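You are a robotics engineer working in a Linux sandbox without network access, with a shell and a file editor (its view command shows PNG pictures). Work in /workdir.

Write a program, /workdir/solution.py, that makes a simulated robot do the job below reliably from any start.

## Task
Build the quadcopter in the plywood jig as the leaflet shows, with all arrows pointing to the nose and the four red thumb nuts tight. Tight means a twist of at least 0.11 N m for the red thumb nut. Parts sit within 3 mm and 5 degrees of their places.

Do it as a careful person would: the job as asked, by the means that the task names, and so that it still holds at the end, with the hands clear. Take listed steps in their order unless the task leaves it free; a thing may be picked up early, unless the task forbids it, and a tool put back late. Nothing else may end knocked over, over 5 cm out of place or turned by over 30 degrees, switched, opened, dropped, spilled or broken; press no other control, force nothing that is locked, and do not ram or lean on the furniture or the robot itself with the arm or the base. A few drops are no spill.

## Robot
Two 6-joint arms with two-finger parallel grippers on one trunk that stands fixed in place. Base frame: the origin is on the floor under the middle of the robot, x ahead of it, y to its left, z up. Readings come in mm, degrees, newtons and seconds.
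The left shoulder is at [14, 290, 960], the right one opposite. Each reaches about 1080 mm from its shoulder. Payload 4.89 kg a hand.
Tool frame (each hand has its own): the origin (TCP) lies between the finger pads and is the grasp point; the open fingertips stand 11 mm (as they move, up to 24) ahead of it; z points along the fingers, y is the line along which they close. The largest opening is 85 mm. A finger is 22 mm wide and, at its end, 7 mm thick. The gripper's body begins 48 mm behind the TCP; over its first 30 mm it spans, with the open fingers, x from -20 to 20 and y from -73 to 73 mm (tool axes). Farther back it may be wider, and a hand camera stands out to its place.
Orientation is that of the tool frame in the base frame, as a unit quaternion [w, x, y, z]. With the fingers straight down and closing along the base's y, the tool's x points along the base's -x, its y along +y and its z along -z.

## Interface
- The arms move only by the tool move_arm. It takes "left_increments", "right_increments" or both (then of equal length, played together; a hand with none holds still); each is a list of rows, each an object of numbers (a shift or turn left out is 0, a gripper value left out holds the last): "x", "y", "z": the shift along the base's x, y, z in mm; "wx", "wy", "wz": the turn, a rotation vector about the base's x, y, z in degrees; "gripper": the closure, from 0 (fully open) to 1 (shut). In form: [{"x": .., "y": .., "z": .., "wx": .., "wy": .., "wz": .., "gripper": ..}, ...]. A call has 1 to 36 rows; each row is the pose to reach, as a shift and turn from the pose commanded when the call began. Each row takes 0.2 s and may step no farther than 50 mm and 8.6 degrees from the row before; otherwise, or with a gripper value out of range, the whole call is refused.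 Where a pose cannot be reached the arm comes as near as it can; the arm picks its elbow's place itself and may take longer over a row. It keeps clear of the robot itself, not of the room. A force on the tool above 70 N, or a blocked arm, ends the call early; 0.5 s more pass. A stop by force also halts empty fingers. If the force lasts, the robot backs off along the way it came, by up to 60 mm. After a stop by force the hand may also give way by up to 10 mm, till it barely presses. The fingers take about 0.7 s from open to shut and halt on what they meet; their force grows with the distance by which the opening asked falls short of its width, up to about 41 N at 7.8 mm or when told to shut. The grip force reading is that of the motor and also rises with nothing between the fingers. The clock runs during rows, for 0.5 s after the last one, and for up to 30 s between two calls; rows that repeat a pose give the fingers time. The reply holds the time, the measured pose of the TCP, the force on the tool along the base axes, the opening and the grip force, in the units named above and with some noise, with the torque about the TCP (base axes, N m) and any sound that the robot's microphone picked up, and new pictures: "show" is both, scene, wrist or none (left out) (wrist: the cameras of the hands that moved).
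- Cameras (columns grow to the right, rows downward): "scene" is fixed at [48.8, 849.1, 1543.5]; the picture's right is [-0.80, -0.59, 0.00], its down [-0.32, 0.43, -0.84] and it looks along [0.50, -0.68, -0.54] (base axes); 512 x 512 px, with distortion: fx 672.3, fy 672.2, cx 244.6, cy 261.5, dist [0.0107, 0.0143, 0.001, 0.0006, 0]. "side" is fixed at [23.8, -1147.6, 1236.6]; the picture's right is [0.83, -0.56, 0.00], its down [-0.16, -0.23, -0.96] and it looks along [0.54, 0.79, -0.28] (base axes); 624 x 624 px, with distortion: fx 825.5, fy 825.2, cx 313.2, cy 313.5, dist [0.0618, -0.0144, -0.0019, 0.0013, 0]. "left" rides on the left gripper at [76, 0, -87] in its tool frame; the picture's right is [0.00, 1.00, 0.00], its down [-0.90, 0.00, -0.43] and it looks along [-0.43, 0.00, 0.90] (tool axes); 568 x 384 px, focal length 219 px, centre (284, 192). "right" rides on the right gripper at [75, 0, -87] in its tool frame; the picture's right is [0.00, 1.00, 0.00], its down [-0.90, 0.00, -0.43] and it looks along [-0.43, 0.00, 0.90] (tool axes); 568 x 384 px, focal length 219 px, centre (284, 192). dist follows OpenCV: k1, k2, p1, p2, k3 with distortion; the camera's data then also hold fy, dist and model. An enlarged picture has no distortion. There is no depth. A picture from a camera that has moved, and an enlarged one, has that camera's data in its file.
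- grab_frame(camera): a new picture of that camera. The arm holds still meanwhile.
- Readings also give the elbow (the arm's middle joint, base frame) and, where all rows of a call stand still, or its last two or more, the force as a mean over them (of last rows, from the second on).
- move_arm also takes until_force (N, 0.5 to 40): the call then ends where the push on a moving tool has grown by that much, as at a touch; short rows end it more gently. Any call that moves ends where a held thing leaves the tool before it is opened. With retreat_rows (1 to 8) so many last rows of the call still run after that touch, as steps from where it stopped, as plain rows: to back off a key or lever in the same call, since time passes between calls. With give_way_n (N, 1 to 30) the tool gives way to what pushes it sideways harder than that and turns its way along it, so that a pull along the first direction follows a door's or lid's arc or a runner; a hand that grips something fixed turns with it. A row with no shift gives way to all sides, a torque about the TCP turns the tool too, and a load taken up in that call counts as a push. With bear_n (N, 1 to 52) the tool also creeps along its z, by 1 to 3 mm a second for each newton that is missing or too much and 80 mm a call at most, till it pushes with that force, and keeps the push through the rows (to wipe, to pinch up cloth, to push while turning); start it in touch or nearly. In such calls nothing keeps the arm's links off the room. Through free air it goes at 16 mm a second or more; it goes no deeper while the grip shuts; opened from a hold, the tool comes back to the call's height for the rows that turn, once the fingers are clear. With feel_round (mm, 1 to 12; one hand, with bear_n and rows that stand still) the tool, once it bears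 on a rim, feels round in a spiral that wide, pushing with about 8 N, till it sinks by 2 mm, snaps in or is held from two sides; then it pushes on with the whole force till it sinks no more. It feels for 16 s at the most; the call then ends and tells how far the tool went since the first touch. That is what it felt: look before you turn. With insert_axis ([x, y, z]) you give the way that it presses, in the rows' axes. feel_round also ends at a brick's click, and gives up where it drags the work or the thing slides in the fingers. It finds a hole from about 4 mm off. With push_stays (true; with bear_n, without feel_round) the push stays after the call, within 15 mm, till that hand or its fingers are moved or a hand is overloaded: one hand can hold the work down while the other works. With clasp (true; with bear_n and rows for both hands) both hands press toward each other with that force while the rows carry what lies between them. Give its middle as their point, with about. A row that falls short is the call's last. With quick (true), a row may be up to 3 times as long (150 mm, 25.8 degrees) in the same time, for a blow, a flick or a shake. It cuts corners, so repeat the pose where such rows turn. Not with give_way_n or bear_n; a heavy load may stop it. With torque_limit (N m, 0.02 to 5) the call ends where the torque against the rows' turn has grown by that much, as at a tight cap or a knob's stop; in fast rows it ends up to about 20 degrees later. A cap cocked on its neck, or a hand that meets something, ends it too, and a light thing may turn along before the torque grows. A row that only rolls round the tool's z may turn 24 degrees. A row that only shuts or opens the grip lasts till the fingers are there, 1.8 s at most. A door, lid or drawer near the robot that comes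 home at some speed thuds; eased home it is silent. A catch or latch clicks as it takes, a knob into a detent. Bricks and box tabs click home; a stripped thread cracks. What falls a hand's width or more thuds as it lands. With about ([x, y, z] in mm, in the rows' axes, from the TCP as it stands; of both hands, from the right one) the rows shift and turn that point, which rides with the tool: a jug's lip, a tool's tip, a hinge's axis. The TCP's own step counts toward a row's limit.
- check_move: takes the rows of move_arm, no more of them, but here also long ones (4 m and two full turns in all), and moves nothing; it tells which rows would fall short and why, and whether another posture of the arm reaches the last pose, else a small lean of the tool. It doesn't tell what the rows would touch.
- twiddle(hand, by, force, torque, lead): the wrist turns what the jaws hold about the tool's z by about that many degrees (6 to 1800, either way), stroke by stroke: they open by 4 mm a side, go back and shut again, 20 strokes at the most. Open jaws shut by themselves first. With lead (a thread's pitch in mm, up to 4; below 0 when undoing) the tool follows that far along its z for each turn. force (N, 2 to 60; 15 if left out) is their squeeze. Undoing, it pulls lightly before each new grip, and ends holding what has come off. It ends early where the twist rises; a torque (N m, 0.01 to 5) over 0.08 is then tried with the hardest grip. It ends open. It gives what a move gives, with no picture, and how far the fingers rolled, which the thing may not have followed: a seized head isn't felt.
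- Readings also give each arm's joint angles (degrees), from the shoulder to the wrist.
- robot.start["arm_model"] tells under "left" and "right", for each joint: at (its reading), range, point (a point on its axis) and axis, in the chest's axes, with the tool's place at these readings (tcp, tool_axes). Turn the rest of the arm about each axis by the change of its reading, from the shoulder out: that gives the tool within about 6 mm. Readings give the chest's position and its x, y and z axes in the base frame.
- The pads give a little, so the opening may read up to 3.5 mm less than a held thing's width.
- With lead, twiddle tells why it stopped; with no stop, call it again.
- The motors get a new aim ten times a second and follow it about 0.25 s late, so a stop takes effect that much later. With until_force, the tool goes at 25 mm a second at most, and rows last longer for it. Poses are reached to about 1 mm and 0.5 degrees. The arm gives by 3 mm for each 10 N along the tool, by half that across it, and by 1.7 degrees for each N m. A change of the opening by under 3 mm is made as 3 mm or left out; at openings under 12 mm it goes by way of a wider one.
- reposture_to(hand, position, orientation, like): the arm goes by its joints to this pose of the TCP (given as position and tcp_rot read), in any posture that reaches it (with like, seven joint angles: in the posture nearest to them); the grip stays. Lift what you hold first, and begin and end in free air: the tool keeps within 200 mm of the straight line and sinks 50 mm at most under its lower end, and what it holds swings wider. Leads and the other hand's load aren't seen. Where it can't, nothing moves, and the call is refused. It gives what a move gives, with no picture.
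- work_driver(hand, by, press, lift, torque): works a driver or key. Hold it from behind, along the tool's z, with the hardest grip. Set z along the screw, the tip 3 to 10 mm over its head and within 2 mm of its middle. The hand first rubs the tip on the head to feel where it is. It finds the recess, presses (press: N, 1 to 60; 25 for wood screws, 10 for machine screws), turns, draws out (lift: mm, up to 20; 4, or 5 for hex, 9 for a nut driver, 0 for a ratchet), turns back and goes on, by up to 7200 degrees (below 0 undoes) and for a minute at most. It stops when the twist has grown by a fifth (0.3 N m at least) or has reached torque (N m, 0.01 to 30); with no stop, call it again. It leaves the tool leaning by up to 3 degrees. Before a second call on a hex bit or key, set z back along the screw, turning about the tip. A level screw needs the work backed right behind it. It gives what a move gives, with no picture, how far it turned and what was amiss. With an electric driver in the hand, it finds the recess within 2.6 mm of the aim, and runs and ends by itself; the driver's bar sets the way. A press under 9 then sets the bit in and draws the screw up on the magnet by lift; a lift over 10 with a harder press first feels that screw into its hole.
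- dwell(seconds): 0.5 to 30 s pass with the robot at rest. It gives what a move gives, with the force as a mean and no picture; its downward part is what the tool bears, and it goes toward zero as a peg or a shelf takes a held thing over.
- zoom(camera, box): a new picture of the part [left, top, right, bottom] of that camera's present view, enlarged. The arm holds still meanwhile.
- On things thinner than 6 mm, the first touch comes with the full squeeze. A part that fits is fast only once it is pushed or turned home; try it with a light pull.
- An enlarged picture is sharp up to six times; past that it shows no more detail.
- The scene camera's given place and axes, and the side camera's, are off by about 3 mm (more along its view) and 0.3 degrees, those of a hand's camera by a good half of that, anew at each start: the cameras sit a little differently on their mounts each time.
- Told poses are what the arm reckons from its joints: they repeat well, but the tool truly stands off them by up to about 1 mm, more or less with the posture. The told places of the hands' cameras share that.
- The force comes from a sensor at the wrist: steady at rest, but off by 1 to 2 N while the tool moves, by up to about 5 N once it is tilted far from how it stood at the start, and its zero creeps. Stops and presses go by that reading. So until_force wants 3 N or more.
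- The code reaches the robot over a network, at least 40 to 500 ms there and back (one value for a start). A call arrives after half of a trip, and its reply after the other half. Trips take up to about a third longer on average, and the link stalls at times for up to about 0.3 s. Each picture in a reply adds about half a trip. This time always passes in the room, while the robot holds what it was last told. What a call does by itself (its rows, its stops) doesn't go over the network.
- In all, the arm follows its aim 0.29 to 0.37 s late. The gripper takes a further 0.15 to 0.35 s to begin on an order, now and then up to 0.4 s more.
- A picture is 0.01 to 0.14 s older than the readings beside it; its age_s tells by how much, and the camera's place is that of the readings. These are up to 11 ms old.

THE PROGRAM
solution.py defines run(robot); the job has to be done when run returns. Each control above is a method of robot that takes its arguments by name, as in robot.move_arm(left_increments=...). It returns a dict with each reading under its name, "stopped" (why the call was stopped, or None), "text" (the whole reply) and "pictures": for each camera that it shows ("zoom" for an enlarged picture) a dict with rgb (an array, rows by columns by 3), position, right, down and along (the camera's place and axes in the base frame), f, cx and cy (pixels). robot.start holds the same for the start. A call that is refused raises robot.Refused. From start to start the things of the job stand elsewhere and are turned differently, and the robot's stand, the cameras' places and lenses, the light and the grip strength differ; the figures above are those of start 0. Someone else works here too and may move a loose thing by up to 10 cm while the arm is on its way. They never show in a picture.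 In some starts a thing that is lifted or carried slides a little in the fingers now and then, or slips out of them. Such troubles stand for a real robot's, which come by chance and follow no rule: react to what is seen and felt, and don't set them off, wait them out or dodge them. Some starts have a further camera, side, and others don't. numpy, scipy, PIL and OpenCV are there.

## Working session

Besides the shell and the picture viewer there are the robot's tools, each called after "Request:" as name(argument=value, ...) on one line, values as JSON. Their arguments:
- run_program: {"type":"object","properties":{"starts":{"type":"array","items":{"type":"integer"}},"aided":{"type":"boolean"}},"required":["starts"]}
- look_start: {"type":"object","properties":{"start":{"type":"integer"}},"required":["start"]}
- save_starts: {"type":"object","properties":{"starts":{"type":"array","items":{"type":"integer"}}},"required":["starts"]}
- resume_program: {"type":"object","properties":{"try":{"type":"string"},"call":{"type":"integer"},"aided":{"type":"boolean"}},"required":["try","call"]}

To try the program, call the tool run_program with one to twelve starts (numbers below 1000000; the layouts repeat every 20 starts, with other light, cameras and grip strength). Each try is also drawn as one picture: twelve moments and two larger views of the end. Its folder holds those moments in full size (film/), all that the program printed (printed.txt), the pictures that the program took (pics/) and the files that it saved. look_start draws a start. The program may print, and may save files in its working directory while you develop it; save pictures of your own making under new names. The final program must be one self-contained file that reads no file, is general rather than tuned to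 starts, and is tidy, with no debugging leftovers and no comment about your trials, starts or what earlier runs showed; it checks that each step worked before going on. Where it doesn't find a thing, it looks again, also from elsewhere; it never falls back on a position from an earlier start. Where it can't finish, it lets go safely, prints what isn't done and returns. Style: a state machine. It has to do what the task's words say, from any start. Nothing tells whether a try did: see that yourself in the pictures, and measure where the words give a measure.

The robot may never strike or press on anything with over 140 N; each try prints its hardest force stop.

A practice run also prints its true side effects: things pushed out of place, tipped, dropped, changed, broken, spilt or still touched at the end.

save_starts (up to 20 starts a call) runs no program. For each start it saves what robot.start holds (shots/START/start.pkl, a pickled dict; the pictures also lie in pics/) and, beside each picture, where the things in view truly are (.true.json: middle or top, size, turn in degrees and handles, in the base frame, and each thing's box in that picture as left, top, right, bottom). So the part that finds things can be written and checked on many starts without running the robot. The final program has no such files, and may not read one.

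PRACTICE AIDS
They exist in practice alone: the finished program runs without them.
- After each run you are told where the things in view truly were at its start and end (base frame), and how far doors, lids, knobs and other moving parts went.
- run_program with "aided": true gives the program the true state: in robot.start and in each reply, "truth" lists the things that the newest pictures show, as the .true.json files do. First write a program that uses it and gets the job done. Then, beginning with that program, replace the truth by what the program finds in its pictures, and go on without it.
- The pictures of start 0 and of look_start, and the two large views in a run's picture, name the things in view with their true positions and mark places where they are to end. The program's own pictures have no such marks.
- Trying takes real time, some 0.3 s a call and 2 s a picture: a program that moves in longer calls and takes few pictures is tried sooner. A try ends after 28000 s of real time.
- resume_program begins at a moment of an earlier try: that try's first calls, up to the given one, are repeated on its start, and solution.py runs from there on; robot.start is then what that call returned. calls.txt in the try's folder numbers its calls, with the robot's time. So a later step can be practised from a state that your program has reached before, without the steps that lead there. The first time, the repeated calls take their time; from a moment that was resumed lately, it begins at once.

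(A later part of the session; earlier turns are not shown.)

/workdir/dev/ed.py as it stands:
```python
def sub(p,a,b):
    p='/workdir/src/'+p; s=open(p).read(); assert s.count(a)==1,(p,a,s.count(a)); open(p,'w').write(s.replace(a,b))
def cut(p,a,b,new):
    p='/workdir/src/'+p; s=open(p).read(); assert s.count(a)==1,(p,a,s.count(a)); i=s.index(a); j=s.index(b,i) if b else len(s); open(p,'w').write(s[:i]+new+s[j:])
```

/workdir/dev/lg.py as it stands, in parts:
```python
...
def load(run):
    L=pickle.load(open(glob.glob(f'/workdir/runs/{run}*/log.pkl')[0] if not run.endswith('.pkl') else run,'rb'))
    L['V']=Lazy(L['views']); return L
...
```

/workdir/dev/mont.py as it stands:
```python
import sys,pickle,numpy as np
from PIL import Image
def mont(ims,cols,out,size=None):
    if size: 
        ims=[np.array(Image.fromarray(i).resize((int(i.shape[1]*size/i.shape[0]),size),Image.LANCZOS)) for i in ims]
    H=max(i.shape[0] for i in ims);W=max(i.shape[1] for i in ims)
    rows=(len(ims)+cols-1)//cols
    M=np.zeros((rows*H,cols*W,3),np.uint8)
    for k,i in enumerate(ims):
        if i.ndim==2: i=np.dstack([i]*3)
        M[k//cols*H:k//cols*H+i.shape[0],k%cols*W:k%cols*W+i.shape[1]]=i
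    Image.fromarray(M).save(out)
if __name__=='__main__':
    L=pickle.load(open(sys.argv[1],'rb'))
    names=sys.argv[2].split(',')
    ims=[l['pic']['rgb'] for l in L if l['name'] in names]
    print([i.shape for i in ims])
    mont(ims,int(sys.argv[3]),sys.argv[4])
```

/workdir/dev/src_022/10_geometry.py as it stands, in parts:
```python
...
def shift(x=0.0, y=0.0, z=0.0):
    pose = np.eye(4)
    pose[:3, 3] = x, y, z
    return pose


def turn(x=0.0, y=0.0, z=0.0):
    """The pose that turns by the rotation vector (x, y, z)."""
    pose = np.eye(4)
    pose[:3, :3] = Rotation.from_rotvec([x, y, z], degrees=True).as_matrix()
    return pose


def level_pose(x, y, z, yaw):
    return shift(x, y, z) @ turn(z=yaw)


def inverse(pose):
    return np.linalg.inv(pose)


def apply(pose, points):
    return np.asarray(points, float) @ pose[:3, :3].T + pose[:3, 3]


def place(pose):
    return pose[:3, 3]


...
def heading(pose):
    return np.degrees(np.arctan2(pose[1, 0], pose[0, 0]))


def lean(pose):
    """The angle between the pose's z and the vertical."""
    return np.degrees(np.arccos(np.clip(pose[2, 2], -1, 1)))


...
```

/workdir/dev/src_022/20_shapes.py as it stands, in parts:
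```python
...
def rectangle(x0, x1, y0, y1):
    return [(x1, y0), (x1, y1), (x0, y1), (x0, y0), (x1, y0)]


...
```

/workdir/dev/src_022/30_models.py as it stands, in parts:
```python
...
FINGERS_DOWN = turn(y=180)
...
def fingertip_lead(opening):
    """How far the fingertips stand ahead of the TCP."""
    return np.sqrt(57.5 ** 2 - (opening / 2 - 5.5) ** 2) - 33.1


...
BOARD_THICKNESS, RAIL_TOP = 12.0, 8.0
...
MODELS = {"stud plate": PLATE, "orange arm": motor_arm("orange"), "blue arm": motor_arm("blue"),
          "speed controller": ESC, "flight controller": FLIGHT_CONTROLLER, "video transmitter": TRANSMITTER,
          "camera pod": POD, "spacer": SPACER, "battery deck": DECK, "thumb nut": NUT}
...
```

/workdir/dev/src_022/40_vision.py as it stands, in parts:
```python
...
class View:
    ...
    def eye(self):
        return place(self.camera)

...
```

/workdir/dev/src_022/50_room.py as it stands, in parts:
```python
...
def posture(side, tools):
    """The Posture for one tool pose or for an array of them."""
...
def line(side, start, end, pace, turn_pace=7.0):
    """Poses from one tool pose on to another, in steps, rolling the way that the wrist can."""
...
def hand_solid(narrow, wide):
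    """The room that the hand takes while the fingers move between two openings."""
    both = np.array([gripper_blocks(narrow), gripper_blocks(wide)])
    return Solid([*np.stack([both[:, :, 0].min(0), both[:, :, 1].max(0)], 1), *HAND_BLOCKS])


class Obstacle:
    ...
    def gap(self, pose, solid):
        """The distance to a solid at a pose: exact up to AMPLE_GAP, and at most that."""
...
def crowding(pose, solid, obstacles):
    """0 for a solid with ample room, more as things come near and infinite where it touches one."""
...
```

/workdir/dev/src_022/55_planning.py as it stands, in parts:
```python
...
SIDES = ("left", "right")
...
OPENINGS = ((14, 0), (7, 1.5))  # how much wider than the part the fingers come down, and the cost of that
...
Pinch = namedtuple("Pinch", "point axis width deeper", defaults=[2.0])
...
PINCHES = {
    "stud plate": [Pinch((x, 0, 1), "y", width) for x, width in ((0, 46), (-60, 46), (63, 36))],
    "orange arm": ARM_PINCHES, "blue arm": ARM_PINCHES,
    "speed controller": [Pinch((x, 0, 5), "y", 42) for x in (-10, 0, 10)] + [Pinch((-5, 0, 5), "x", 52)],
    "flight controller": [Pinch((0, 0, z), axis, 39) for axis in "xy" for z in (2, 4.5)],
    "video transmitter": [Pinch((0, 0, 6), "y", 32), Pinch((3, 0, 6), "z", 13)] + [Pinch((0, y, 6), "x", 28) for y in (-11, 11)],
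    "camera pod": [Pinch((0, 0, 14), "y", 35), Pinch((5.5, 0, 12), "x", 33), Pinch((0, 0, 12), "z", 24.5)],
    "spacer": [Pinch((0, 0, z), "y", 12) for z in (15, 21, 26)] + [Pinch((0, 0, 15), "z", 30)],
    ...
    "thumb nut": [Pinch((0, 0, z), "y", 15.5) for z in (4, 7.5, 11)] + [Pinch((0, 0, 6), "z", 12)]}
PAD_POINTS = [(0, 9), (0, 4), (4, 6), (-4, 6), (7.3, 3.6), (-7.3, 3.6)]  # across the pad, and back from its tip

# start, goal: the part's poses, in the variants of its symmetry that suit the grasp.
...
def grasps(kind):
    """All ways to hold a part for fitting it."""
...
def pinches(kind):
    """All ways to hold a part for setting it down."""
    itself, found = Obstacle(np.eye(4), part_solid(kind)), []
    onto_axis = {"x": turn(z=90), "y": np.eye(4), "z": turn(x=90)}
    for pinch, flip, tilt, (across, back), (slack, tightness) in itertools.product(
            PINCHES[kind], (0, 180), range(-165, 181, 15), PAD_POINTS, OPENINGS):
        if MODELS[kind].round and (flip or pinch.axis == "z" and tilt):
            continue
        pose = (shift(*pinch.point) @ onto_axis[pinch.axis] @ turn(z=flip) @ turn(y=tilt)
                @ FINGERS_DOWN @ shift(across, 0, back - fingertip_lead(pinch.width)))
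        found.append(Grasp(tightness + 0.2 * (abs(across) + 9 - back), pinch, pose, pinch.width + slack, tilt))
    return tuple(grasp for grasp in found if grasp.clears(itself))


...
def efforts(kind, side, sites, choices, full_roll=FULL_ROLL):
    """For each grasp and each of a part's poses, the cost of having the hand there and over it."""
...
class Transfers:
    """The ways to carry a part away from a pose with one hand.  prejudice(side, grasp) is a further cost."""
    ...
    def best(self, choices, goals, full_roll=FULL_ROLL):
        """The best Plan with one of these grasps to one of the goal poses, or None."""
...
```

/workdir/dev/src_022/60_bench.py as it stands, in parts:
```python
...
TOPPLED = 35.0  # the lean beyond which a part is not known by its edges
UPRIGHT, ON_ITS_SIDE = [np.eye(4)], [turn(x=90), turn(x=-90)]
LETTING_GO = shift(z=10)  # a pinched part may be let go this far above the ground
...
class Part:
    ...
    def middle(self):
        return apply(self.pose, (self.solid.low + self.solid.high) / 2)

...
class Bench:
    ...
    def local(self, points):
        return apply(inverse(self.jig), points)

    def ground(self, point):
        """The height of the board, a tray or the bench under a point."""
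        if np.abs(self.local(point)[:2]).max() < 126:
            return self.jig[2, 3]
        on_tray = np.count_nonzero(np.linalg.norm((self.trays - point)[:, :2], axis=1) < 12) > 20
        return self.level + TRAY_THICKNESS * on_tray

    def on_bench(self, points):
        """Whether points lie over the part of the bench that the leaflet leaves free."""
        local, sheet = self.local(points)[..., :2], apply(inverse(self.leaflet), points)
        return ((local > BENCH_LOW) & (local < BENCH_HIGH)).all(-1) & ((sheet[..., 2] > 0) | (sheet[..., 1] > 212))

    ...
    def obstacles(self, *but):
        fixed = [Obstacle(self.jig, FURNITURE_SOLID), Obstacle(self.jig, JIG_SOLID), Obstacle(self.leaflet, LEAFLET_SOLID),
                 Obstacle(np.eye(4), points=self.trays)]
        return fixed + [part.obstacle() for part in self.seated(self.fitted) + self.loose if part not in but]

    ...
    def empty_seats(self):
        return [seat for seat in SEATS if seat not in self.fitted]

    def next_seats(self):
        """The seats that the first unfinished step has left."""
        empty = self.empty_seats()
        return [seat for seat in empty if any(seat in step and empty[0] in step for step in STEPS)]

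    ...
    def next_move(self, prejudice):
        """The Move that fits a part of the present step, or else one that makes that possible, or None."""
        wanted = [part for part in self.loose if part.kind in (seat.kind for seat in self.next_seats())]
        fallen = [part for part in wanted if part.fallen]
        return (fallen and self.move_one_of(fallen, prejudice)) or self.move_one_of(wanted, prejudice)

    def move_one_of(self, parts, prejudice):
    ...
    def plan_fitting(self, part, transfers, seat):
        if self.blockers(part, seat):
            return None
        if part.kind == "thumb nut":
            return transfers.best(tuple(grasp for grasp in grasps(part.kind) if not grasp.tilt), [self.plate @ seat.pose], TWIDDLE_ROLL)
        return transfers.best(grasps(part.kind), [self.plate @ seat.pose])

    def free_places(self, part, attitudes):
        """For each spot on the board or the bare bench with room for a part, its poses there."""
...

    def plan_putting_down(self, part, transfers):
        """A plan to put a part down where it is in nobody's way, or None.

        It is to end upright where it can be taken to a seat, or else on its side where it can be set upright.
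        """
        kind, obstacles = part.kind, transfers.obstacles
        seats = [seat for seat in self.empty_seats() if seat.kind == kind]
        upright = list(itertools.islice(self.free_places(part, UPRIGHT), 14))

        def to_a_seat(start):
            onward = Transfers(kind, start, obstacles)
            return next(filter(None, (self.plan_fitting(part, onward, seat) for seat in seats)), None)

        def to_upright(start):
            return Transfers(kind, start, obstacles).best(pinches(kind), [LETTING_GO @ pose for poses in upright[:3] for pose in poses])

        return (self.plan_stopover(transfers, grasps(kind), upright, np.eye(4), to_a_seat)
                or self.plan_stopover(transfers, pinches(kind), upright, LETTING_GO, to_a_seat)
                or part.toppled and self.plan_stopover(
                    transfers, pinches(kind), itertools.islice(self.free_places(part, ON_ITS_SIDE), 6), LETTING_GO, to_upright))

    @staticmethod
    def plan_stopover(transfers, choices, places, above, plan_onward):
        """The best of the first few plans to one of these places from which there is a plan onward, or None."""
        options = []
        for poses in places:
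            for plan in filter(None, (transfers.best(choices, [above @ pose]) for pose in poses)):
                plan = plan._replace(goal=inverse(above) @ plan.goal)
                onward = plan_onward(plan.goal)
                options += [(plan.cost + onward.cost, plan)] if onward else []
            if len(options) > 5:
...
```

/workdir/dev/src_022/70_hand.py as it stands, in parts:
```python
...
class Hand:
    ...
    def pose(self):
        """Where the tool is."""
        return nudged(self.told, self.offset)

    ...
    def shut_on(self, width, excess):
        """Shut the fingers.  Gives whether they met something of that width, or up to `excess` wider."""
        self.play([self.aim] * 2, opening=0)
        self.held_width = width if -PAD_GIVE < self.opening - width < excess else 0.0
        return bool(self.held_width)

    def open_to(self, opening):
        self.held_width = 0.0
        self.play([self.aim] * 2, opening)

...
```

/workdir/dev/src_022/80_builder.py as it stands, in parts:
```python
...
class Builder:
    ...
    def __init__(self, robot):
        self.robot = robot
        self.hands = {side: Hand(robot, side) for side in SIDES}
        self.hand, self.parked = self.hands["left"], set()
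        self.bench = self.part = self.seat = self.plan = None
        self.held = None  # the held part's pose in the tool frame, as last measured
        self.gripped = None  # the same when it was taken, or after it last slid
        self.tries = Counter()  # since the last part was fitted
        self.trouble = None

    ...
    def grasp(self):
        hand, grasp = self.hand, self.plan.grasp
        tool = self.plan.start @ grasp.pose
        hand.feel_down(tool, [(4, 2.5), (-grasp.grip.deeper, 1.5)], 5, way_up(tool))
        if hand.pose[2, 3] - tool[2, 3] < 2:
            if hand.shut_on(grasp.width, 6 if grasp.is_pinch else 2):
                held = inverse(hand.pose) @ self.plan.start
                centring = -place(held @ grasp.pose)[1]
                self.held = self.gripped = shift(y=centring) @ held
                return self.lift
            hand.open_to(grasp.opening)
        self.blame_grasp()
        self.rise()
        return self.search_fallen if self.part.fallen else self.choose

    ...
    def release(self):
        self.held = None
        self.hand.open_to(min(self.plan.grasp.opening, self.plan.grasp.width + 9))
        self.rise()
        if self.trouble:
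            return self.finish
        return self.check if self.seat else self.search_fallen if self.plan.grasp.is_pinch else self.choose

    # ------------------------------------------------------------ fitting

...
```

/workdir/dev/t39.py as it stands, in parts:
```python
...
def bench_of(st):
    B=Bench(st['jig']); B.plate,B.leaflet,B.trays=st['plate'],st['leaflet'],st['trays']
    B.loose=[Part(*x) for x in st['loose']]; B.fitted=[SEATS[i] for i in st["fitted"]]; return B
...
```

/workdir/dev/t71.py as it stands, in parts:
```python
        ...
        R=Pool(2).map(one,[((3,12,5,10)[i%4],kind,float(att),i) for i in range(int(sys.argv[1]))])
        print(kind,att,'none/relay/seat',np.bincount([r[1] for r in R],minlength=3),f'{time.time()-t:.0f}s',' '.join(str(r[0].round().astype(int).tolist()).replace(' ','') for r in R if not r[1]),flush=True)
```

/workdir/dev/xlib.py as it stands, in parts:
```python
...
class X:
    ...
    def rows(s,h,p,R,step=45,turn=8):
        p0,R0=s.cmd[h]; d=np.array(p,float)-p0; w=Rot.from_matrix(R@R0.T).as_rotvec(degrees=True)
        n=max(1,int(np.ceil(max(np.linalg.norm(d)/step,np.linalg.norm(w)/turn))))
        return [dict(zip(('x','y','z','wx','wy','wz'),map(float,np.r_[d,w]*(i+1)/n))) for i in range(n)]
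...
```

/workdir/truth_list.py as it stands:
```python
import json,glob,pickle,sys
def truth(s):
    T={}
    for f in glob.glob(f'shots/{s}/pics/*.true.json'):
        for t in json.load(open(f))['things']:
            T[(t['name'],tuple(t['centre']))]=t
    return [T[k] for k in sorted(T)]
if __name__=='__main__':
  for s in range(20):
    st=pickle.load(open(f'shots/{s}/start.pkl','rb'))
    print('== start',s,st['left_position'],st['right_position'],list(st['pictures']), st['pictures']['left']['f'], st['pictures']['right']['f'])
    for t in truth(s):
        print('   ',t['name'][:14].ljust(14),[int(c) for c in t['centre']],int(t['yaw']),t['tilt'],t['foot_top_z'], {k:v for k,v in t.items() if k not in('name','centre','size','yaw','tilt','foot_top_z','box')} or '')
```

View /workdir/runs/022_start53/film.png

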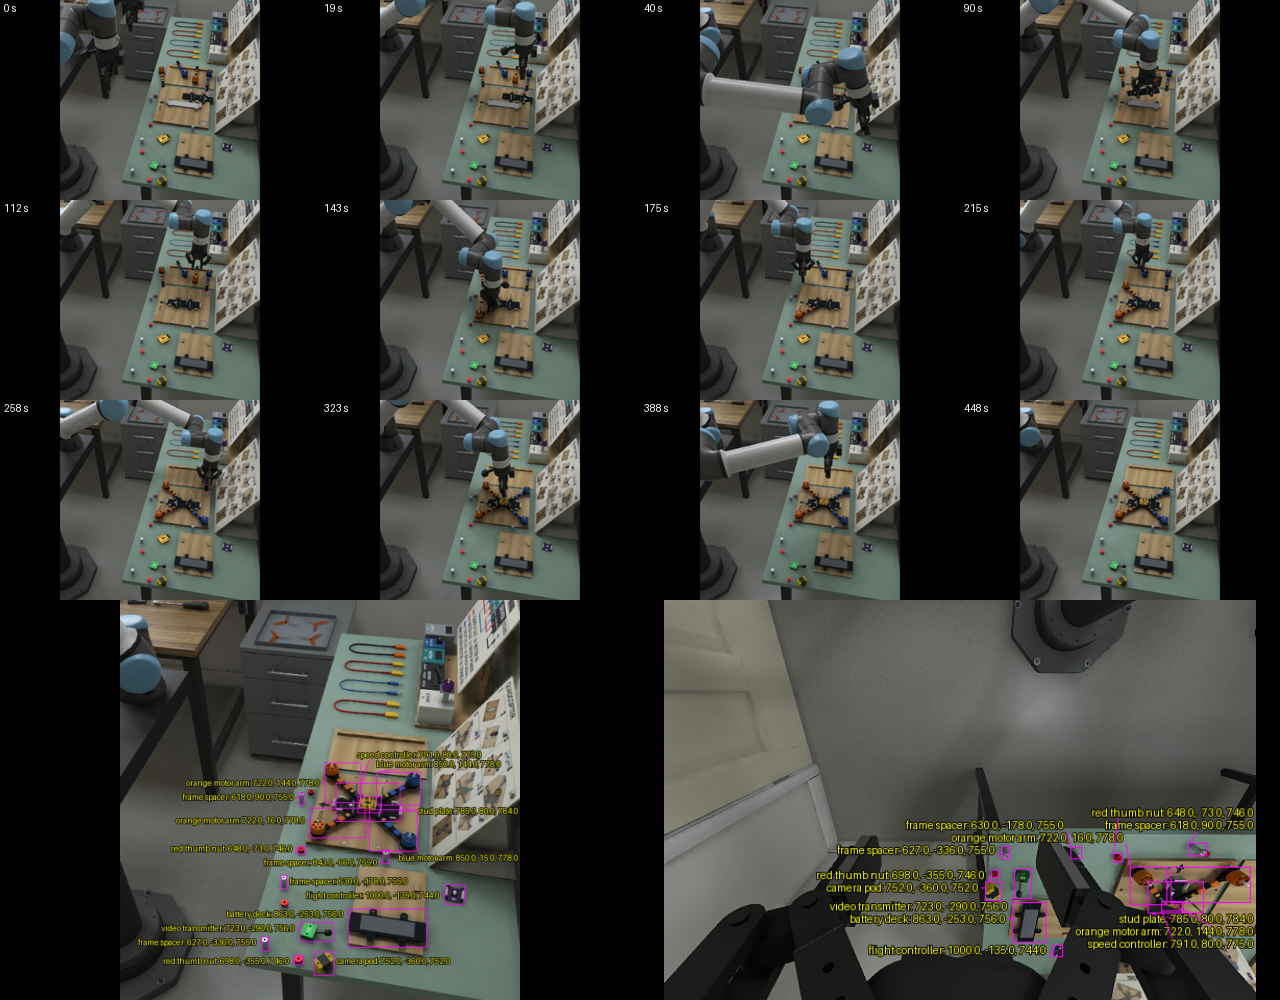

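```bash
cd /workdir/dev; cat t39.py lg.py | head -80; cat > t72.py <<'E'
from t39 import *
L=load(sys.argv[1]); st=L['states'][int(sys.argv[2])]
B=bench_of(st); kind=B.next_seats()[0].kind
part=next(p for p in B.loose if p.kind==kind)
print(kind,place(part.pose),heading(part.pose),'leaflet',B.local(place(B.leaflet)),heading(B.leaflet)-heading(B.jig))
old=bench_of(pickle.load(open('/workdir/dev/b/13.pkl','rb'))); print('old leaflet',old.local(place(old.leaflet)),[ (place(p.pose),heading(p.pose)) for p in old.loose if p.kind==kind])
obs=B.obstacles(part)
for name,ch in (('grasps',grasps(kind)),('pinches',pinches(kind))):
  for side in SIDES:
    e=efforts(kind,side,np.array([part.pose]),ch)[:,0]
    for k in np.argsort(e)[:14]:
        if e[k]==np.inf: break
        g=ch[k]; tool=part.pose@g.pose
        print(name,side,getattr(g.grip,'yaw',g.grip),g.tilt,g.opening,f'{e[k]:.1f}','stretch',posture(side,tool).stretch.round(),'roll',posture(side,tool).roll.round(),[round(o.gap(tool,hand_solid(g.width,g.opening)),1) for o in obs[:4]],crowding(tool,hand_solid(g.width,g.opening),obs))
print(B.next_move(lambda s,g:0))
E
python t72.py 022_start53 6
```

```text
from lg import *
def bench_of(st):
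    B=Bench(st['jig']); B.plate,B.leaflet,B.trays=st['plate'],st['leaflet'],st['trays']
    B.loose=[Part(*x) for x in st['loose']]; B.fitted=[SEATS[i] for i in st["fitted"]]; return B
if __name__=='__main__':
  L=pickle.load(open('/workdir/runs/018_start24/log.pkl','rb')); B=bench_of(L['states'][-1])
  p=[p for p in B.loose if p.kind=='orange arm'][0]; seat=B.open_seats()[0]; print(place(p.pose),heading(p.pose),heading(B.plate@seat.pose))
  for g in grasps('orange arm')[:14]:
    print(g.tilt,g.opening,round(g.cost,1),[(np.round(posture(s,P@g.pose)).tolist(),round(crowding(P@g.pose,hand_solid(g.width,g.opening),B.obstacles(but=p)),1)) for s in SIDES for P in (p.pose,B.plate@seat.pose)])
  for s in (22,25):
    L=pickle.load(open(f'/workdir/runs/018_start{s}/log.pkl','rb')); last={}
    for n,T in L['truth']:
        for t in T:
            if t['name'] in('flight controller','video transmitter'):
                if t['name'] in last and last[t['name']]!=t['centre'] and t['centre'][2]<757: print(s,n,t['name'],last[t['name']],t['centre'])
                last[t['name']]=t['centre']
from core import *
class Lazy:
    def __init__(s,ds): s.ds=ds
    def __len__(s): return len(s.ds)
    def __getitem__(s,i):
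        d=s.ds[i]; v=View.__new__(View); v.__dict__.update(d); v.rgb=cv2.imdecode(d['jpg'],1); v.smooth=cv2.GaussianBlur(v.rgb.astype(np.float32),(0,0),.8); v.n=i; return v
def load(run):
    L=pickle.load(open(glob.glob(f'/workdir/runs/{run}*/log.pkl')[0] if not run.endswith('.pkl') else run,'rb'))
    L['V']=Lazy(L['views']); return L
def show(L,n,pose=None):
    f=L['fits'][n]; ims={}
    for i,e,b in f['pieces']: ims[i]=draw(L['V'][i],Edges(*e) if len(e)==5 else Edges(*e,np.tile(ALWAYS,(len(e[0]),1))),f['pose'] if pose is None else pose,b,ims.get(i))
    for i in ims: cv2.putText(ims[i],f'f{n} v{i}',(3,14),0,.5,(255,255,0),1)
    return list(ims.values())
if __name__=='__main__':
    L=load(sys.argv[1]); ims=[]
    for a in sys.argv[2:]:
        if a[0]=='v':
            im=(255*(L['V'][int(a[1:])].rgb/255.)**.75).astype(np.uint8); cv2.putText(im,a,(3,14),0,.5,(255,255,0),1); ims.append(im)
        else: ims+=show(L,int(a))
    mont(ims,min(3,len(ims)),'/workdir/v/a.png')
flight controller [1001.34 -133.77  740.15] 83.8597512019855 leaflet [-159.19  -65.1   -12.33] -359.8098807209326
old leaflet [-159.88  -65.22  -11.98] [(array([1000.88, -135.1 ,  739.29]), np.float64(83.86143143270665))]
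grasps right 270 -30 53 0.2 stretch 772.0 roll -15.0 [np.float64(1.6), np.float64(9.0), np.float64(-0.2), np.float64(9.0)] inf
grasps right 270 -30 46 0.2 stretch 772.0 roll -15.0 [np.float64(1.6), np.float64(9.0), np.float64(-0.2), np.float64(9.0)] inf
grasps right 270 -40 46 0.5 stretch 750.0 roll -14.0 [np.float64(1.6), np.float64(9.0), np.float64(-0.7), np.float64(9.0)] inf
grasps right 270 -40 53 0.5 stretch 750.0 roll -14.0 [np.float64(1.6), np.float64(9.0), np.float64(-0.7), np.float64(9.0)] inf
grasps right 270 -47 53 1.0 stretch 740.0 roll -13.0 [np.float64(1.6), np.float64(9.0), np.float64(-1.0), np.float64(1.9)] inf
grasps right 270 -47 46 1.0 stretch 740.0 roll -13.0 [np.float64(1.6), np.float64(9.0), np.float64(-1.0), np.float64(1.9)] inf
grasps right 90 30 46 1.1 stretch 772.0 roll 165.0 [np.float64(1.6), np.float64(9.0), np.float64(-0.2), np.float64(9.0)] inf
grasps right 90 30 53 1.1 stretch 772.0 roll 165.0 [np.float64(1.6), np.float64(9.0), np.float64(-0.2), np.float64(9.0)] inf
grasps right 90 40 53 1.5 stretch 750.0 roll 166.0 [np.float64(1.6), np.float64(9.0), np.float64(-0.7), np.float64(9.0)] inf
grasps right 90 40 46 1.5 stretch 750.0 roll 166.0 [np.float64(1.6), np.float64(9.0), np.float64(-0.7), np.float64(9.0)] inf
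grasps right 90 47 53 2.0 stretch 740.0 roll 167.0 [np.float64(1.6), np.float64(9.0), np.float64(-1.0), np.float64(9.0)] inf
grasps right 90 47 46 2.0 stretch 740.0 roll 167.0 [np.float64(1.6), np.float64(9.0), np.float64(-1.0), np.float64(9.0)] inf
grasps right 270 -20 46 3.1 stretch 801.0 roll -16.0 [np.float64(1.6), np.float64(9.0), np.float64(-0.2), np.float64(9.0)] inf
grasps right 270 -20 53 3.1 stretch 801.0 roll -16.0 [np.float64(1.6), np.float64(9.0), np.float64(-0.2), np.float64(9.0)] inf
pinches right Pinch(point=(0, 0, 2), axis='x', width=39, deeper=2.0) -30 46 0.2 stretch 769.0 roll -15.0 [np.float64(-7.3), np.float64(9.0), np.float64(-0.6), np.float64(9.0)] inf
pinches right Pinch(point=(0, 0, 2), axis='x', width=39, deeper=2.0) -30 53 0.2 stretch 769.0 roll -15.0 [np.float64(-7.3), np.float64(9.0), np.float64(-0.6), np.float64(9.0)] inf
pinches right Pinch(point=(0, 0, 4.5), axis='x', width=39, deeper=2.0) -30 53 0.2 stretch 768.0 roll -15.0 [np.float64(-4.8), np.float64(9.0), np.float64(-0.7), np.float64(9.0)] inf
pinches right Pinch(point=(0, 0, 4.5), axis='x', width=39, deeper=2.0) -30 46 0.2 stretch 768.0 roll -15.0 [np.float64(-4.8), np.float64(9.0), np.float64(-0.7), np.float64(9.0)] inf
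pinches right Pinch(point=(0, 0, 2), axis='x', width=39, deeper=2.0) -30 46 0.2 stretch 766.0 roll -15.0 [np.float64(-11.1), np.float64(9.0), np.float64(-0.9), np.float64(9.0)] inf
pinches right Pinch(point=(0, 0, 2), axis='x', width=39, deeper=2.0) -30 53 0.2 stretch 766.0 roll -15.0 [np.float64(-11.1), np.float64(9.0), np.float64(-0.9), np.float64(9.0)] inf
pinches right Pinch(point=(0, 0, 4.5), axis='x', width=39, deeper=2.0) -30 46 0.2 stretch 766.0 roll -15.0 [np.float64(-8.6), np.float64(9.0), np.float64(-0.9), np.float64(9.0)] inf
pinches right Pinch(point=(0, 0, 4.5), axis='x', width=39, deeper=2.0) -30 53 0.2 stretch 766.0 roll -15.0 [np.float64(-8.6), np.float64(9.0), np.float64(-0.9), np.float64(9.0)] inf
pinches right Pinch(point=(0, 0, 2), axis='x', width=39, deeper=2.0) -30 53 0.2 stretch 763.0 roll -15.0 [np.float64(-10.7), np.float64(9.0), np.float64(-1.4), np.float64(9.0)] inf
pinches right Pinch(point=(0, 0, 2), axis='x', width=39, deeper=2.0) -30 46 0.2 stretch 763.0 roll -15.0 [np.float64(-10.7), np.float64(9.0), np.float64(-1.4), np.float64(9.0)] inf
pinches right Pinch(point=(0, 0, 4.5), axis='x', width=39, deeper=2.0) -30 53 0.2 stretch 763.0 roll -15.0 [np.float64(-8.2), np.float64(9.0), np.float64(-1.4), np.float64(9.0)] inf
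pinches right Pinch(point=(0, 0, 4.5), axis='x', width=39, deeper=2.0) -30 46 0.2 stretch 763.0 roll -15.0 [np.float64(-8.2), np.float64(9.0), np.float64(-1.4), np.float64(9.0)] inf
pinches right Pinch(point=(0, 0, 2), axis='x', width=39, deeper=2.0) -30 53 0.2 stretch 771.0 roll -15.0 [np.float64(-11.7), np.float64(9.0), np.float64(-0.4), np.float64(9.0)] inf
pinches right Pinch(point=(0, 0, 2), axis='x', width=39, deeper=2.0) -30 46 0.2 stretch 771.0 roll -15.0 [np.float64(-11.7), np.float64(9.0), np.float64(-0.4), np.float64(9.0)] inf
None
```

```bash
cd /workdir/dev; cat core.py | head -40; cat > t73.py <<'E'
from t39 import *
im=np.full((900,1100,3),255,np.uint8)
col={'speed controller':(200,160,0),'flight controller':(150,0,200),'video transmitter':(0,160,0),'camera pod':(220,120,0),'spacer':(100,100,100),'thumb nut':(255,0,0)}
px=lambda p:(int(550+p[1]*1.1),int(450+p[0]*1.5))
for s in range(20):
    B=bench_of(pickle.load(open(f'/workdir/dev/b/{s}.pkl','rb')))
    lf=B.local(apply(B.leaflet,[(0,-212,0),(0,212,0)])); cv2.line(im,px(lf[0]),px(lf[1]),(0,0,0))
    for p in B.loose:
        q=B.local(p.middle)
        if p.kind in col: cv2.circle(im,px(q),4,col[p.kind],-1)
        else: cv2.drawMarker(im,px(q),(0,0,255) if 'arm' in p.kind else (0,0,0),0,8)
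        if q[0]<-110 and p.kind in col: print(s,p.kind,q.round(),p.middle.round(),'leaflet',lf[1].round())
cv2.rectangle(im,px((-128,-128)),px((128,128)),(0,0,0))
cv2.imwrite('/workdir/v/a.png',im[...,::-1])
E
python t73.py
```

```text
import glob,pickle,sys,time
sys.path.insert(0,'/workdir/dev'); sys.path.insert(0,'/workdir')
for _f in sorted(glob.glob('/workdir/src/*.py')): exec(compile(open(_f).read(),_f,'exec'))
np.set_printoptions(precision=2, suppress=True, linewidth=170)
from mont import mont
from truth_list import truth
def log(s):
    return pickle.load(open(glob.glob(f'/workdir/runs/00[89]_start{s}/log.pkl')[0],'rb'))
def mount_from(c): 
    m=turn(*c[3:])@CAMERA; m[:3,3]=place(CAMERA)+c[:3]; return m
def draw(view,edges,pose,bodies=(),im=None,reach=0.4,k=1):
    im=cv2.resize((255*(view.rgb/255.)**0.75).astype(np.uint8),None,fx=k,fy=k,interpolation=cv2.INTER_CUBIC) if im is None else im
    l,_,n,w=match_edges(view,edges,pose,reach,bodies)
    if len(l):
        P=apply(pose,l); e=abs(((P-view.eye)*n).sum(1))
        for p,ok in zip((view.project(P)+.5)*k-.5,(w>.2)&(e<.25)):
            cv2.circle(im,(int(p[0]*16),int(p[1]*16)),14,(0,255,0) if ok else (255,0,255),-1,cv2.LINE_AA,4)
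    return im
JIGS={0:(785,-20,180),1:(785,130,180),2:(785,130,180),3:(785,130,180),4:(785,-20,180),5:(785,30,180),6:(715,176,135),7:(835,130,180),8:(785,-20,180),9:(785,80,180),10:(785,80,180),11:(785,130,180),12:(835,-20,180),13:(785,80,180),14:(785,80,180),15:(712,179,135),16:(785,30,180),17:(785,30,180),18:(785,80,180),19:(835,80,180)}
MT=pickle.load(open('/workdir/dev/mounts.pkl','rb'))
NAME={'stud plate':'stud plate','orange motor arm':'orange arm','blue motor arm':'blue arm','speed controller':'speed controller','flight controller':'flight controller','video transmitter':'video transmitter','camera pod':'camera pod','frame spacer':'spacer','battery deck':'battery deck','red thumb nut':'thumb nut'}
CENTRE={'stud plate':(0,0,24.5),'orange arm':(90.8,0,14.6),'blue arm':(90.8,0,14.6),'speed controller':(-5.3,0,5.3),'flight controller':(0,0,4.5),'video transmitter':(-17.5,0,15.6),'camera pod':(5.5,0,12.3),'spacer':(0,0,15),'battery deck':(0,0,2.5),'thumb nut':(0,0,6)}
def true_pose(t):
    k=NAME[t['name']]
    return k,level_pose(*t['centre'],t['yaw']-(0 if 'arm' in k else 90))@shift(*(-np.array(CENTRE[k])))
def survey(s): return [View(l['pic'],MT[s,l['hand']],85) for l in log(s) if l['name']=='survey']
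5 spacer [-182.  295.    3.] [ 968. -266.  756.] leaflet [-160.  146.  -12.]
6 camera pod [-225.  402.    0.] [ 593. -270.  752.] leaflet [-174.  140.  -12.]
6 thumb nut [-183.  171.   -6.] [726. -78. 746.] leaflet [-174.  140.  -12.]
8 spacer [-120.  417.    3.] [ 906. -436.  755.] leaflet [-160.  148.  -12.]
9 flight controller [-242.  196.   -8.] [1027. -117.  745.] leaflet [-160.  148.  -12.]
9 spacer [-258.  269.    3.] [1043. -190.  755.] leaflet [-160.  148.  -12.]
11 flight controller [-206.  291.   -8.] [ 990. -160.  744.] leaflet [-160.  148.  -12.]
12 thumb nut [-261.  198.   -6.] [1097. -217.  746.] leaflet [-162.  142.  -12.]
13 flight controller [-216.  215.   -8.] [1001. -135.  744.] leaflet [-160.  147.  -12.]
15 spacer [-209.  226.    3.] [ 705. -133.  755.] leaflet [-152.  136.  -12.]
15 thumb nut [-222.  336.   -6.] [ 636. -220.  746.] leaflet [-152.  136.  -12.]
16 spacer [-183.  310.    3.] [ 967. -280.  756.] leaflet [-169.  141.  -12.]
17 spacer [-137.  -62.    3.] [921.  93. 755.] leaflet [-160.  149.  -12.]
17 thumb nut [-122.  425.   -6.] [ 906. -394.  746.] leaflet [-160.  149.  -12.]
19 thumb nut [-201.  182.   -6.] [1038. -101.  745.] leaflet [-166.  147.  -12.]
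```

View /workdir/v/a.png

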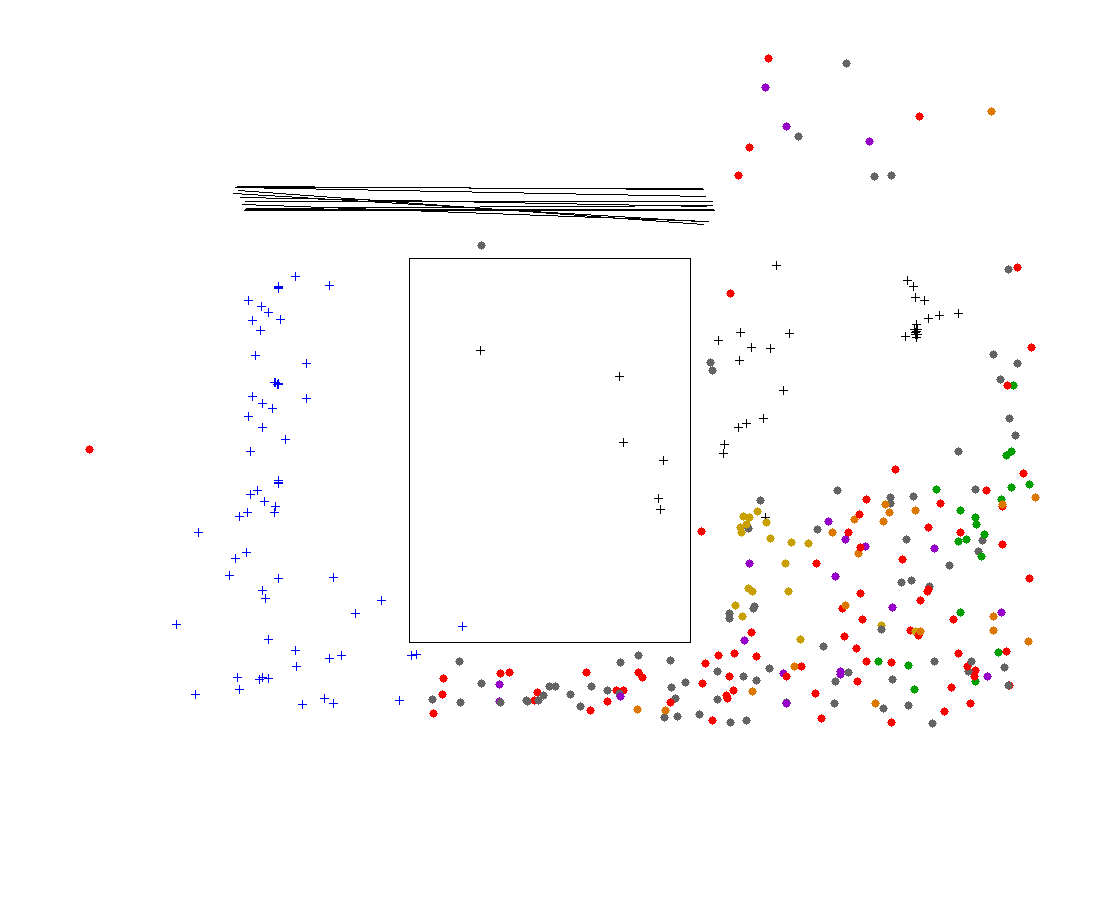

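```bash
cd /workdir/dev; cat > t74.py <<'E'
# offline: share of upright parts at random places that can be fitted at all
from t39 import *
from multiprocessing import Pool
cv2.setNumThreads(1)
REG={'far':([-265,165],[-140,420]),'all':([-140,-380],[185,440]),'right':([-140,135],[185,440])}
def setup(s,kind,reg,seed):
    rng=np.random.default_rng(seed)
    B=bench_of(pickle.load(open(f'/workdir/dev/b_old/{s}.pkl','rb')))
    while kind not in [x.kind for x in B.next_seats()]:
        seat=B.next_seats()[0]; B.fitted.append(seat); p=next((p for p in B.loose if p.kind==seat.kind),None)
        if p: B.loose.remove(p)
    part=next((p for p in B.loose if p.kind==kind),None)
    if not part: return None,None
    obs=B.obstacles(part)[2:]
    while True:
        xy=rng.uniform(*REG[reg]); pose=B.jig@level_pose(*xy,-BOARD_THICKNESS,rng.uniform(0,360))
        if np.abs(B.local(apply(pose,part.solid.corners))[:,:2]).max(1).min()>133 and all(o.gap(pose,part.solid)>8 for o in obs) and B.on_bench(apply(pose,part.solid.corners)).all() and B.ground(place(pose))<B.level+1: break
    part.pose=pose; return B,part
def one(a):
    B,part=setup(*a)
    if not B: return None,2
    for n in range(4):
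        m=B.move_one_of([part],lambda s,g:0)
        if not m or m.part is part: break
        m.part.pose=m.plan.goal
    return (a[3],*B.local(place(part.pose))[:2].round().astype(int).tolist(),int(heading(inverse(B.jig)@part.pose))),(0 if not m or m.part is not part else 1 if not m.seat else 2)
if __name__=='__main__':
    for a in sys.argv[3:]:
        kind=next(k for k in MODELS if a in k); t=time.time()
        R=Pool(2).map(one,[(i%20,kind,sys.argv[2],i) for i in range(int(sys.argv[1]))])
        print(kind,'none/relay/seat',np.bincount([r[1] for r in R],minlength=3),f'{time.time()-t:.0f}s',' '.join(str(r[0]).replace(' ','') for r in R if not r[1]),flush=True)
E
export OMP_NUM_THREADS=1; timeout 560 python t74.py 40 far flight pod video speed spacer nut
```

```text
flight controller none/relay/seat [ 1  5 34] 6s (29,-232,198,7)
camera pod none/relay/seat [ 2 17 21] 9s (28,-261,178,118) (29,-232,198,7)
video transmitter none/relay/seat [13 20  7] 16s (2,-232,241,-66) (3,-254,225,-71) (7,-187,394,-80) (12,-234,406,68) (13,-232,185,-19) (17,-219,220,138) (18,-215,348,101) (19,-212,401,98) (23,-251,332,-52) (27,-225,402,-75) (29,-232,198,7) (32,-245,311,135) (34,-264,387,87)
speed controller none/relay/seat [13 13 14] 19s (2,-232,241,-66) (3,-254,225,-71) (11,-261,203,-25) (12,-234,406,68) (13,-255,277,-65) (17,-219,220,138) (19,-212,401,98) (23,-251,332,-52) (27,-225,402,-75) (31,-259,210,-7) (32,-245,311,135) (34,-264,387,87) (37,-251,381,-108)
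spacer none/relay/seat [ 0  1 39] 22s 
thumb nut none/relay/seat [ 0 32  8] 35s 
```

```bash
cd /workdir/dev; cat ed.py; python - <<'E'
from ed import *
f='55_planning.py'
sub(f,'''PAD_POINTS = [(0, 9), (0, 4), (4, 6), (-4, 6), (7.3, 3.6), (-7.3, 3.6)]  # across the pad, and back from its tip
''','''PAD_POINTS = [(0, 9), (0, 4), (4, 6), (-4, 6), (7.3, 3.6), (-7.3, 3.6), (9, 2), (-9, 2)]  # across the pad, back from its tip
# In a tight place the fingers may come down off the part's middle or askew, and draw it into line as they shut.
ENTRIES = [(*opening, 0, 0) for opening in OPENINGS] + [(22, 5, *way) for way in ((8, 0), (-8, 0), (0, 18), (0, -18))]
''')
sub(f,'''    for pinch, flip, tilt, (across, back), (slack, tightness) in itertools.product(
            PINCHES[kind], (0, 180), range(-165, 181, 15), PAD_POINTS, OPENINGS):
        if MODELS[kind].round and (flip or pinch.axis == "z" and tilt):
            continue
        pose = (shift(*pinch.point) @ onto_axis[pinch.axis] @ turn(z=flip) @ turn(y=tilt)
                @ FINGERS_DOWN @ shift(across, 0, back - fingertip_lead(pinch.width)))
''','''    for pinch, flip, tilt, (across, back), (slack, tightness, aside, skew) in itertools.product(
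            PINCHES[kind], (0, 180), range(-165, 181, 15), PAD_POINTS, ENTRIES):
        if MODELS[kind].round and (flip or skew or pinch.axis == "z" and tilt):
            continue
        pose = (shift(*pinch.point) @ onto_axis[pinch.axis] @ turn(z=flip + skew) @ turn(y=tilt)
                @ FINGERS_DOWN @ shift(across, aside, back - fingertip_lead(pinch.width)))
''')
E
export OMP_NUM_THREADS=1; python t72.py 022_start53 6 | tail -1;  timeout 500 python t74.py 40 far flight pod video speed
```

```text
def sub(p,a,b):
    p='/workdir/src/'+p; s=open(p).read(); assert s.count(a)==1,(p,a,s.count(a)); open(p,'w').write(s.replace(a,b))
def cut(p,a,b,new):
    p='/workdir/src/'+p; s=open(p).read(); assert s.count(a)==1,(p,a,s.count(a)); i=s.index(a); j=s.index(b,i) if b else len(s); open(p,'w').write(s[:i]+new+s[j:])
       [  0.  ,   0.  ,   0.  ,   1.  ]])))
flight controller none/relay/seat [ 1  6 33] 9s (29,-232,198,7)
camera pod none/relay/seat [ 0 19 21] 14s 
video transmitter none/relay/seat [ 9 24  7] 20s (2,-232,241,-66) (3,-254,225,-71) (7,-187,394,-80) (13,-232,185,-19) (17,-219,220,138) (19,-212,401,98) (27,-225,402,-75) (29,-232,198,7) (32,-245,311,135)
speed controller none/relay/seat [ 0 26 14] 26s 
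```

```bash
cd /workdir/dev; cat > t75.py <<'E'
from t74 import *
kind=next(k for k in MODELS if sys.argv[1] in k)
for seed in map(int,sys.argv[3:]):
    B,part=setup(seed%20,kind,sys.argv[2],seed); obs=B.obstacles(part)
    print('--',seed,place(part.pose).round(),B.local(place(part.pose)).round(),round(heading(part.pose)))
    for name,ch in (('grasps',grasps(kind)),('pinches',pinches(kind))):
        side='right'; e=efforts(kind,side,np.array([part.pose]),ch)[:,0]; rows=[]
        for k in np.nonzero(e<np.inf)[0]:
            g=ch[k]; tool=part.pose@g.pose; gaps=[o.gap(tool,hand_solid(g.width,g.opening)) for o in obs]
            rows.append((min(gaps),k,int(np.argmin(gaps))))
        print(name,len(ch),'reachable',len(rows),'clear',sum(r[0]>.5 for r in rows))
        for gap,k,which in sorted(rows,reverse=True)[:2]: g=ch[k]; print('   ',g.grip,g.tilt,g.opening,f'gap {gap:.1f} with {which} effort {e[k]:.1f}')
E
python t75.py video far 2 7 13 17 19 29 32; python t75.py flight far 29
```

```text
-- 2 [1017. -111.  740.] [-232.  241.  -12.] 113
grasps 44 reachable 0 clear 0
pinches 4737 reachable 36 clear 0
    Pinch(point=(0, 11, 6), axis='x', width=28, deeper=2.0) -30 50 gap -3.0 with 0 effort 0.2
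    Pinch(point=(0, 11, 6), axis='x', width=28, deeper=2.0) -45 50 gap -3.2 with 0 effort 0.9
-- 7 [1020. -265.  741.] [-187.  394.  -12.] 99
grasps 44 reachable 0 clear 0
pinches 4737 reachable 40 clear 0
    Pinch(point=(0, 11, 6), axis='x', width=28, deeper=2.0) -15 50 gap -0.7 with 0 effort 1.6
    Pinch(point=(0, 11, 6), axis='x', width=28, deeper=2.0) -15 50 gap -1.1 with 0 effort 0.7
-- 13 [1017. -105.  739.] [-232.  185.  -12.] 161
grasps 44 reachable 12 clear 0
    Grip(yaw=0, x=0.0, width=32, tips=(4.5,), cost=0.0, deeper=0.0) 40 39 gap -33.4 with 2 effort 2.2
    Grip(yaw=0, x=0.0, width=32, tips=(4.5,), cost=0.0, deeper=0.0) 40 46 gap -33.4 with 2 effort 2.2
pinches 4737 reachable 177 clear 0
    Pinch(point=(0, 11, 6), axis='x', width=28, deeper=2.0) -30 50 gap -3.0 with 0 effort 1.6
    Pinch(point=(0, 11, 6), axis='x', width=28, deeper=2.0) 30 50 gap -3.0 with 0 effort 2.0
-- 17 [1004. -189.  740.] [-219.  220.  -12.] -41
grasps 44 reachable 12 clear 0
    Grip(yaw=180, x=0.0, width=32, tips=(4.5,), cost=0.0, deeper=0.0) 30 39 gap -0.7 with 2 effort 3.0
    Grip(yaw=180, x=0.0, width=32, tips=(4.5,), cost=0.0, deeper=0.0) 30 46 gap -0.7 with 2 effort 3.0
pinches 4737 reachable 166 clear 0
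    Pinch(point=(0, 0, 6), axis='y', width=32, deeper=2.0) -30 54 gap -0.8 with 2 effort 0.3
    Pinch(point=(0, 0, 6), axis='y', width=32, deeper=2.0) 30 54 gap -0.8 with 2 effort 1.0
-- 19 [1049. -320.  739.] [-212.  401.  -12.] -81
grasps 44 reachable 0 clear 0
pinches 4737 reachable 50 clear 0
    Pinch(point=(0, -11, 6), axis='x', width=28, deeper=2.0) 15 50 gap -1.1 with 0 effort 6.7
    Pinch(point=(0, -11, 6), axis='x', width=28, deeper=2.0) -15 50 gap -1.1 with 0 effort 6.1
-- 29 [1017. -119.  740.] [-232.  198.  -12.] -173
grasps 44 reachable 6 clear 0
    Grip(yaw=180, x=0.0, width=32, tips=(4.5,), cost=0.0, deeper=0.0) -47 39 gap -11.5 with 2 effort 1.0
    Grip(yaw=180, x=0.0, width=32, tips=(4.5,), cost=0.0, deeper=0.0) -47 46 gap -11.5 with 2 effort 1.0
pinches 4737 reachable 128 clear 0
    Pinch(point=(0, 0, 6), axis='y', width=32, deeper=2.0) -45 54 gap -3.2 with 0 effort 0.9
    Pinch(point=(0, 0, 6), axis='y', width=32, deeper=2.0) 45 54 gap -3.2 with 0 effort 1.8
-- 32 [1081. -330.  740.] [-245.  311.  -12.] -44
grasps 44 reachable 0 clear 0
pinches 4737 reachable 26 clear 0
    Pinch(point=(0, 0, 6), axis='y', width=32, deeper=2.0) -30 54 gap -5.7 with 0 effort 6.3
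    Pinch(point=(0, 0, 6), axis='y', width=32, deeper=2.0) 30 54 gap -5.7 with 0 effort 7.0
-- 29 [1017. -119.  740.] [-232.  198.  -12.] -173
grasps 88 reachable 6 clear 0
    Grip(yaw=180, x=0.0, width=39, tips=(2,), cost=0.0, deeper=0.0) -47 46 gap -11.5 with 2 effort 1.0
    Grip(yaw=180, x=0.0, width=39, tips=(2,), cost=0.0, deeper=0.0) -47 53 gap -11.5 with 2 effort 1.0
pinches 9216 reachable 244 clear 0
    Pinch(point=(0, 0, 4.5), axis='y', width=39, deeper=2.0) -45 61 gap -3.2 with 2 effort 0.9
    Pinch(point=(0, 0, 4.5), axis='y', width=39, deeper=2.0) 45 61 gap -3.2 with 2 effort 1.8
```

```bash
cd /workdir/dev; python - <<'E'
from ed import *
f='55_planning.py'
sub(f,'''    "video transmitter": [Pinch((0, 0, 6), "y", 32), Pinch((3, 0, 6), "z", 13)] + [Pinch((0, y, 6), "x", 28) for y in (-11, 11)],
''','''    "video transmitter": [Pinch((0, 0, z), "y", 32) for z in (6, 9)] + [Pinch((3, 0, 6), "z", 13)]
                         + [Pinch((0, y, z), "x", 28) for y in (-13, 13) for z in (6, 9)],
''')
f='80_builder.py'
sub(f,"hand.shut_on(grasp.width, 6 if grasp.is_pinch else 2)","hand.shut_on(grasp.width, grasp.opening - grasp.width - 3 if grasp.is_pinch else 2)")
sub(f,'''        self.held = None
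        self.hand.open_to(min(self.plan.grasp.opening, self.plan.grasp.width + 9))
''','''        self.held, grasp = None, self.plan.grasp
        self.hand.open_to(grasp.opening if grasp.is_pinch else min(grasp.opening, grasp.width + 9))
''')
sub(f,"self.search_fallen if self.plan.grasp.is_pinch else self.choose\n\n    # ---","self.search_fallen if grasp.is_pinch else self.choose\n\n    # ---")
E
export OMP_NUM_THREADS=1; timeout 100 python t74.py 40 far video; timeout 450 python t74.py 60 all flight pod video speed spacer nut
```

```text
video transmitter none/relay/seat [ 2 31  7] 27s (27,-225,402,-75) (29,-232,198,7)
flight controller none/relay/seat [ 0  0 60] 2s 
camera pod none/relay/seat [ 0  2 58] 5s 
video transmitter none/relay/seat [ 0  8 52] 12s 
speed controller none/relay/seat [ 0  9 51] 15s 
spacer none/relay/seat [ 0  0 60] 44s 
thumb nut none/relay/seat [ 0  0 60] 9s 
```

```bash
cd /workdir/dev; export OMP_NUM_THREADS=1; timeout 570 python t71.py 24 flight:180 flight:0 nut:180 spacer:90 pod:90 speed:180 video:180
```

```text
flight controller 180 none/relay/seat [10 14  0] 127s [6,-54] [-25,-71] [125,3] [-1,-54] [112,-58] [131,76] [-13,52] [30,59] [24,-81] [-5,-76]
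flight controller 0 none/relay/seat [ 2  2 20] 23s [6,-54] [-1,-54]
thumb nut 180 none/relay/seat [ 2 22  0] 233s [86,-42] [81,38]
spacer 90 none/relay/seat [ 2 22  0] 77s [30,59] [81,38]
camera pod 90 none/relay/seat [ 0 24  0] 30s 
speed controller 180 none/relay/seat [ 9 15  0] 67s [6,-54] [-25,-71] [55,109] [-1,-54] [96,58] [-35,-95] [105,-38] [24,-81] [-5,-76]
```

```bash
cd /workdir/dev; sed -n 8,16p ../src/60_bench.py; python - <<'E'
from ed import *
f='60_bench.py'
sub(f,"UPRIGHT, ON_ITS_SIDE = [np.eye(4)], [turn(x=90), turn(x=-90)]","UPRIGHT, ON_ITS_SIDE, UPSIDE_DOWN = [np.eye(4)], [turn(x=90), turn(x=-90)], [turn(x=180)]")
cut(f,"    def plan_putting_down(","    @staticmethod\n    def plan_stopover",'''    def plan_putting_down(self, part, transfers):
        """A plan to put a part down where it is in nobody's way, or None.

        It is to end upright where it can be taken to a seat.  A toppled one may get there by stages.
        """
        kind, obstacles = part.kind, transfers.obstacles
        seats = [seat for seat in self.empty_seats() if seat.kind == kind]

        def places(attitudes, most):
            return list(itertools.islice(self.free_places(part, attitudes), most))

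        def to_a_seat(start):
            onward = Transfers(kind, start, obstacles)
            return next(filter(None, (self.plan_fitting(part, onward, seat) for seat in seats)), None)

        def to_lie(attitudes):
            goals = [LETTING_GO @ pose for poses in places(attitudes, 3) for pose in poses]
            return lambda start: Transfers(kind, start, obstacles).best(pinches(kind), goals)

        upright = places(UPRIGHT, 14)
        plan = (self.plan_stopover(transfers, grasps(kind), upright, np.eye(4), to_a_seat)
                or self.plan_stopover(transfers, pinches(kind), upright, LETTING_GO, to_a_seat))
        for least_lean, stage, following in ((TOPPLED, ON_ITS_SIDE, UPRIGHT), (180 - TOPPLED, UPSIDE_DOWN, ON_ITS_SIDE)):
            if not plan and lean(part.pose) > least_lean:
                plan = self.plan_stopover(transfers, pinches(kind), places(stage, 6), LETTING_GO, to_lie(following))
        return plan

''')
E
export OMP_NUM_THREADS=1; timeout 570 python t71.py 24 flight:180 speed:180 video:180
```

```text
TOPPLED = 35.0  # the lean beyond which a part is not known by its edges
UPRIGHT, ON_ITS_SIDE = [np.eye(4)], [turn(x=90), turn(x=-90)]
LETTING_GO = shift(z=10)  # a pinched part may be let go this far above the ground

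# With no seat, the part is only put down elsewhere.
Move = namedtuple("Move", "part seat plan")


flight controller 180 none/relay/seat [ 3 21  0] 141s [6,-54] [-1,-54] [-13,52]
speed controller 180 none/relay/seat [ 1 23  0] 101s [-1,-54]
video transmitter 180 none/relay/seat [ 0 24  0] 55s 
```

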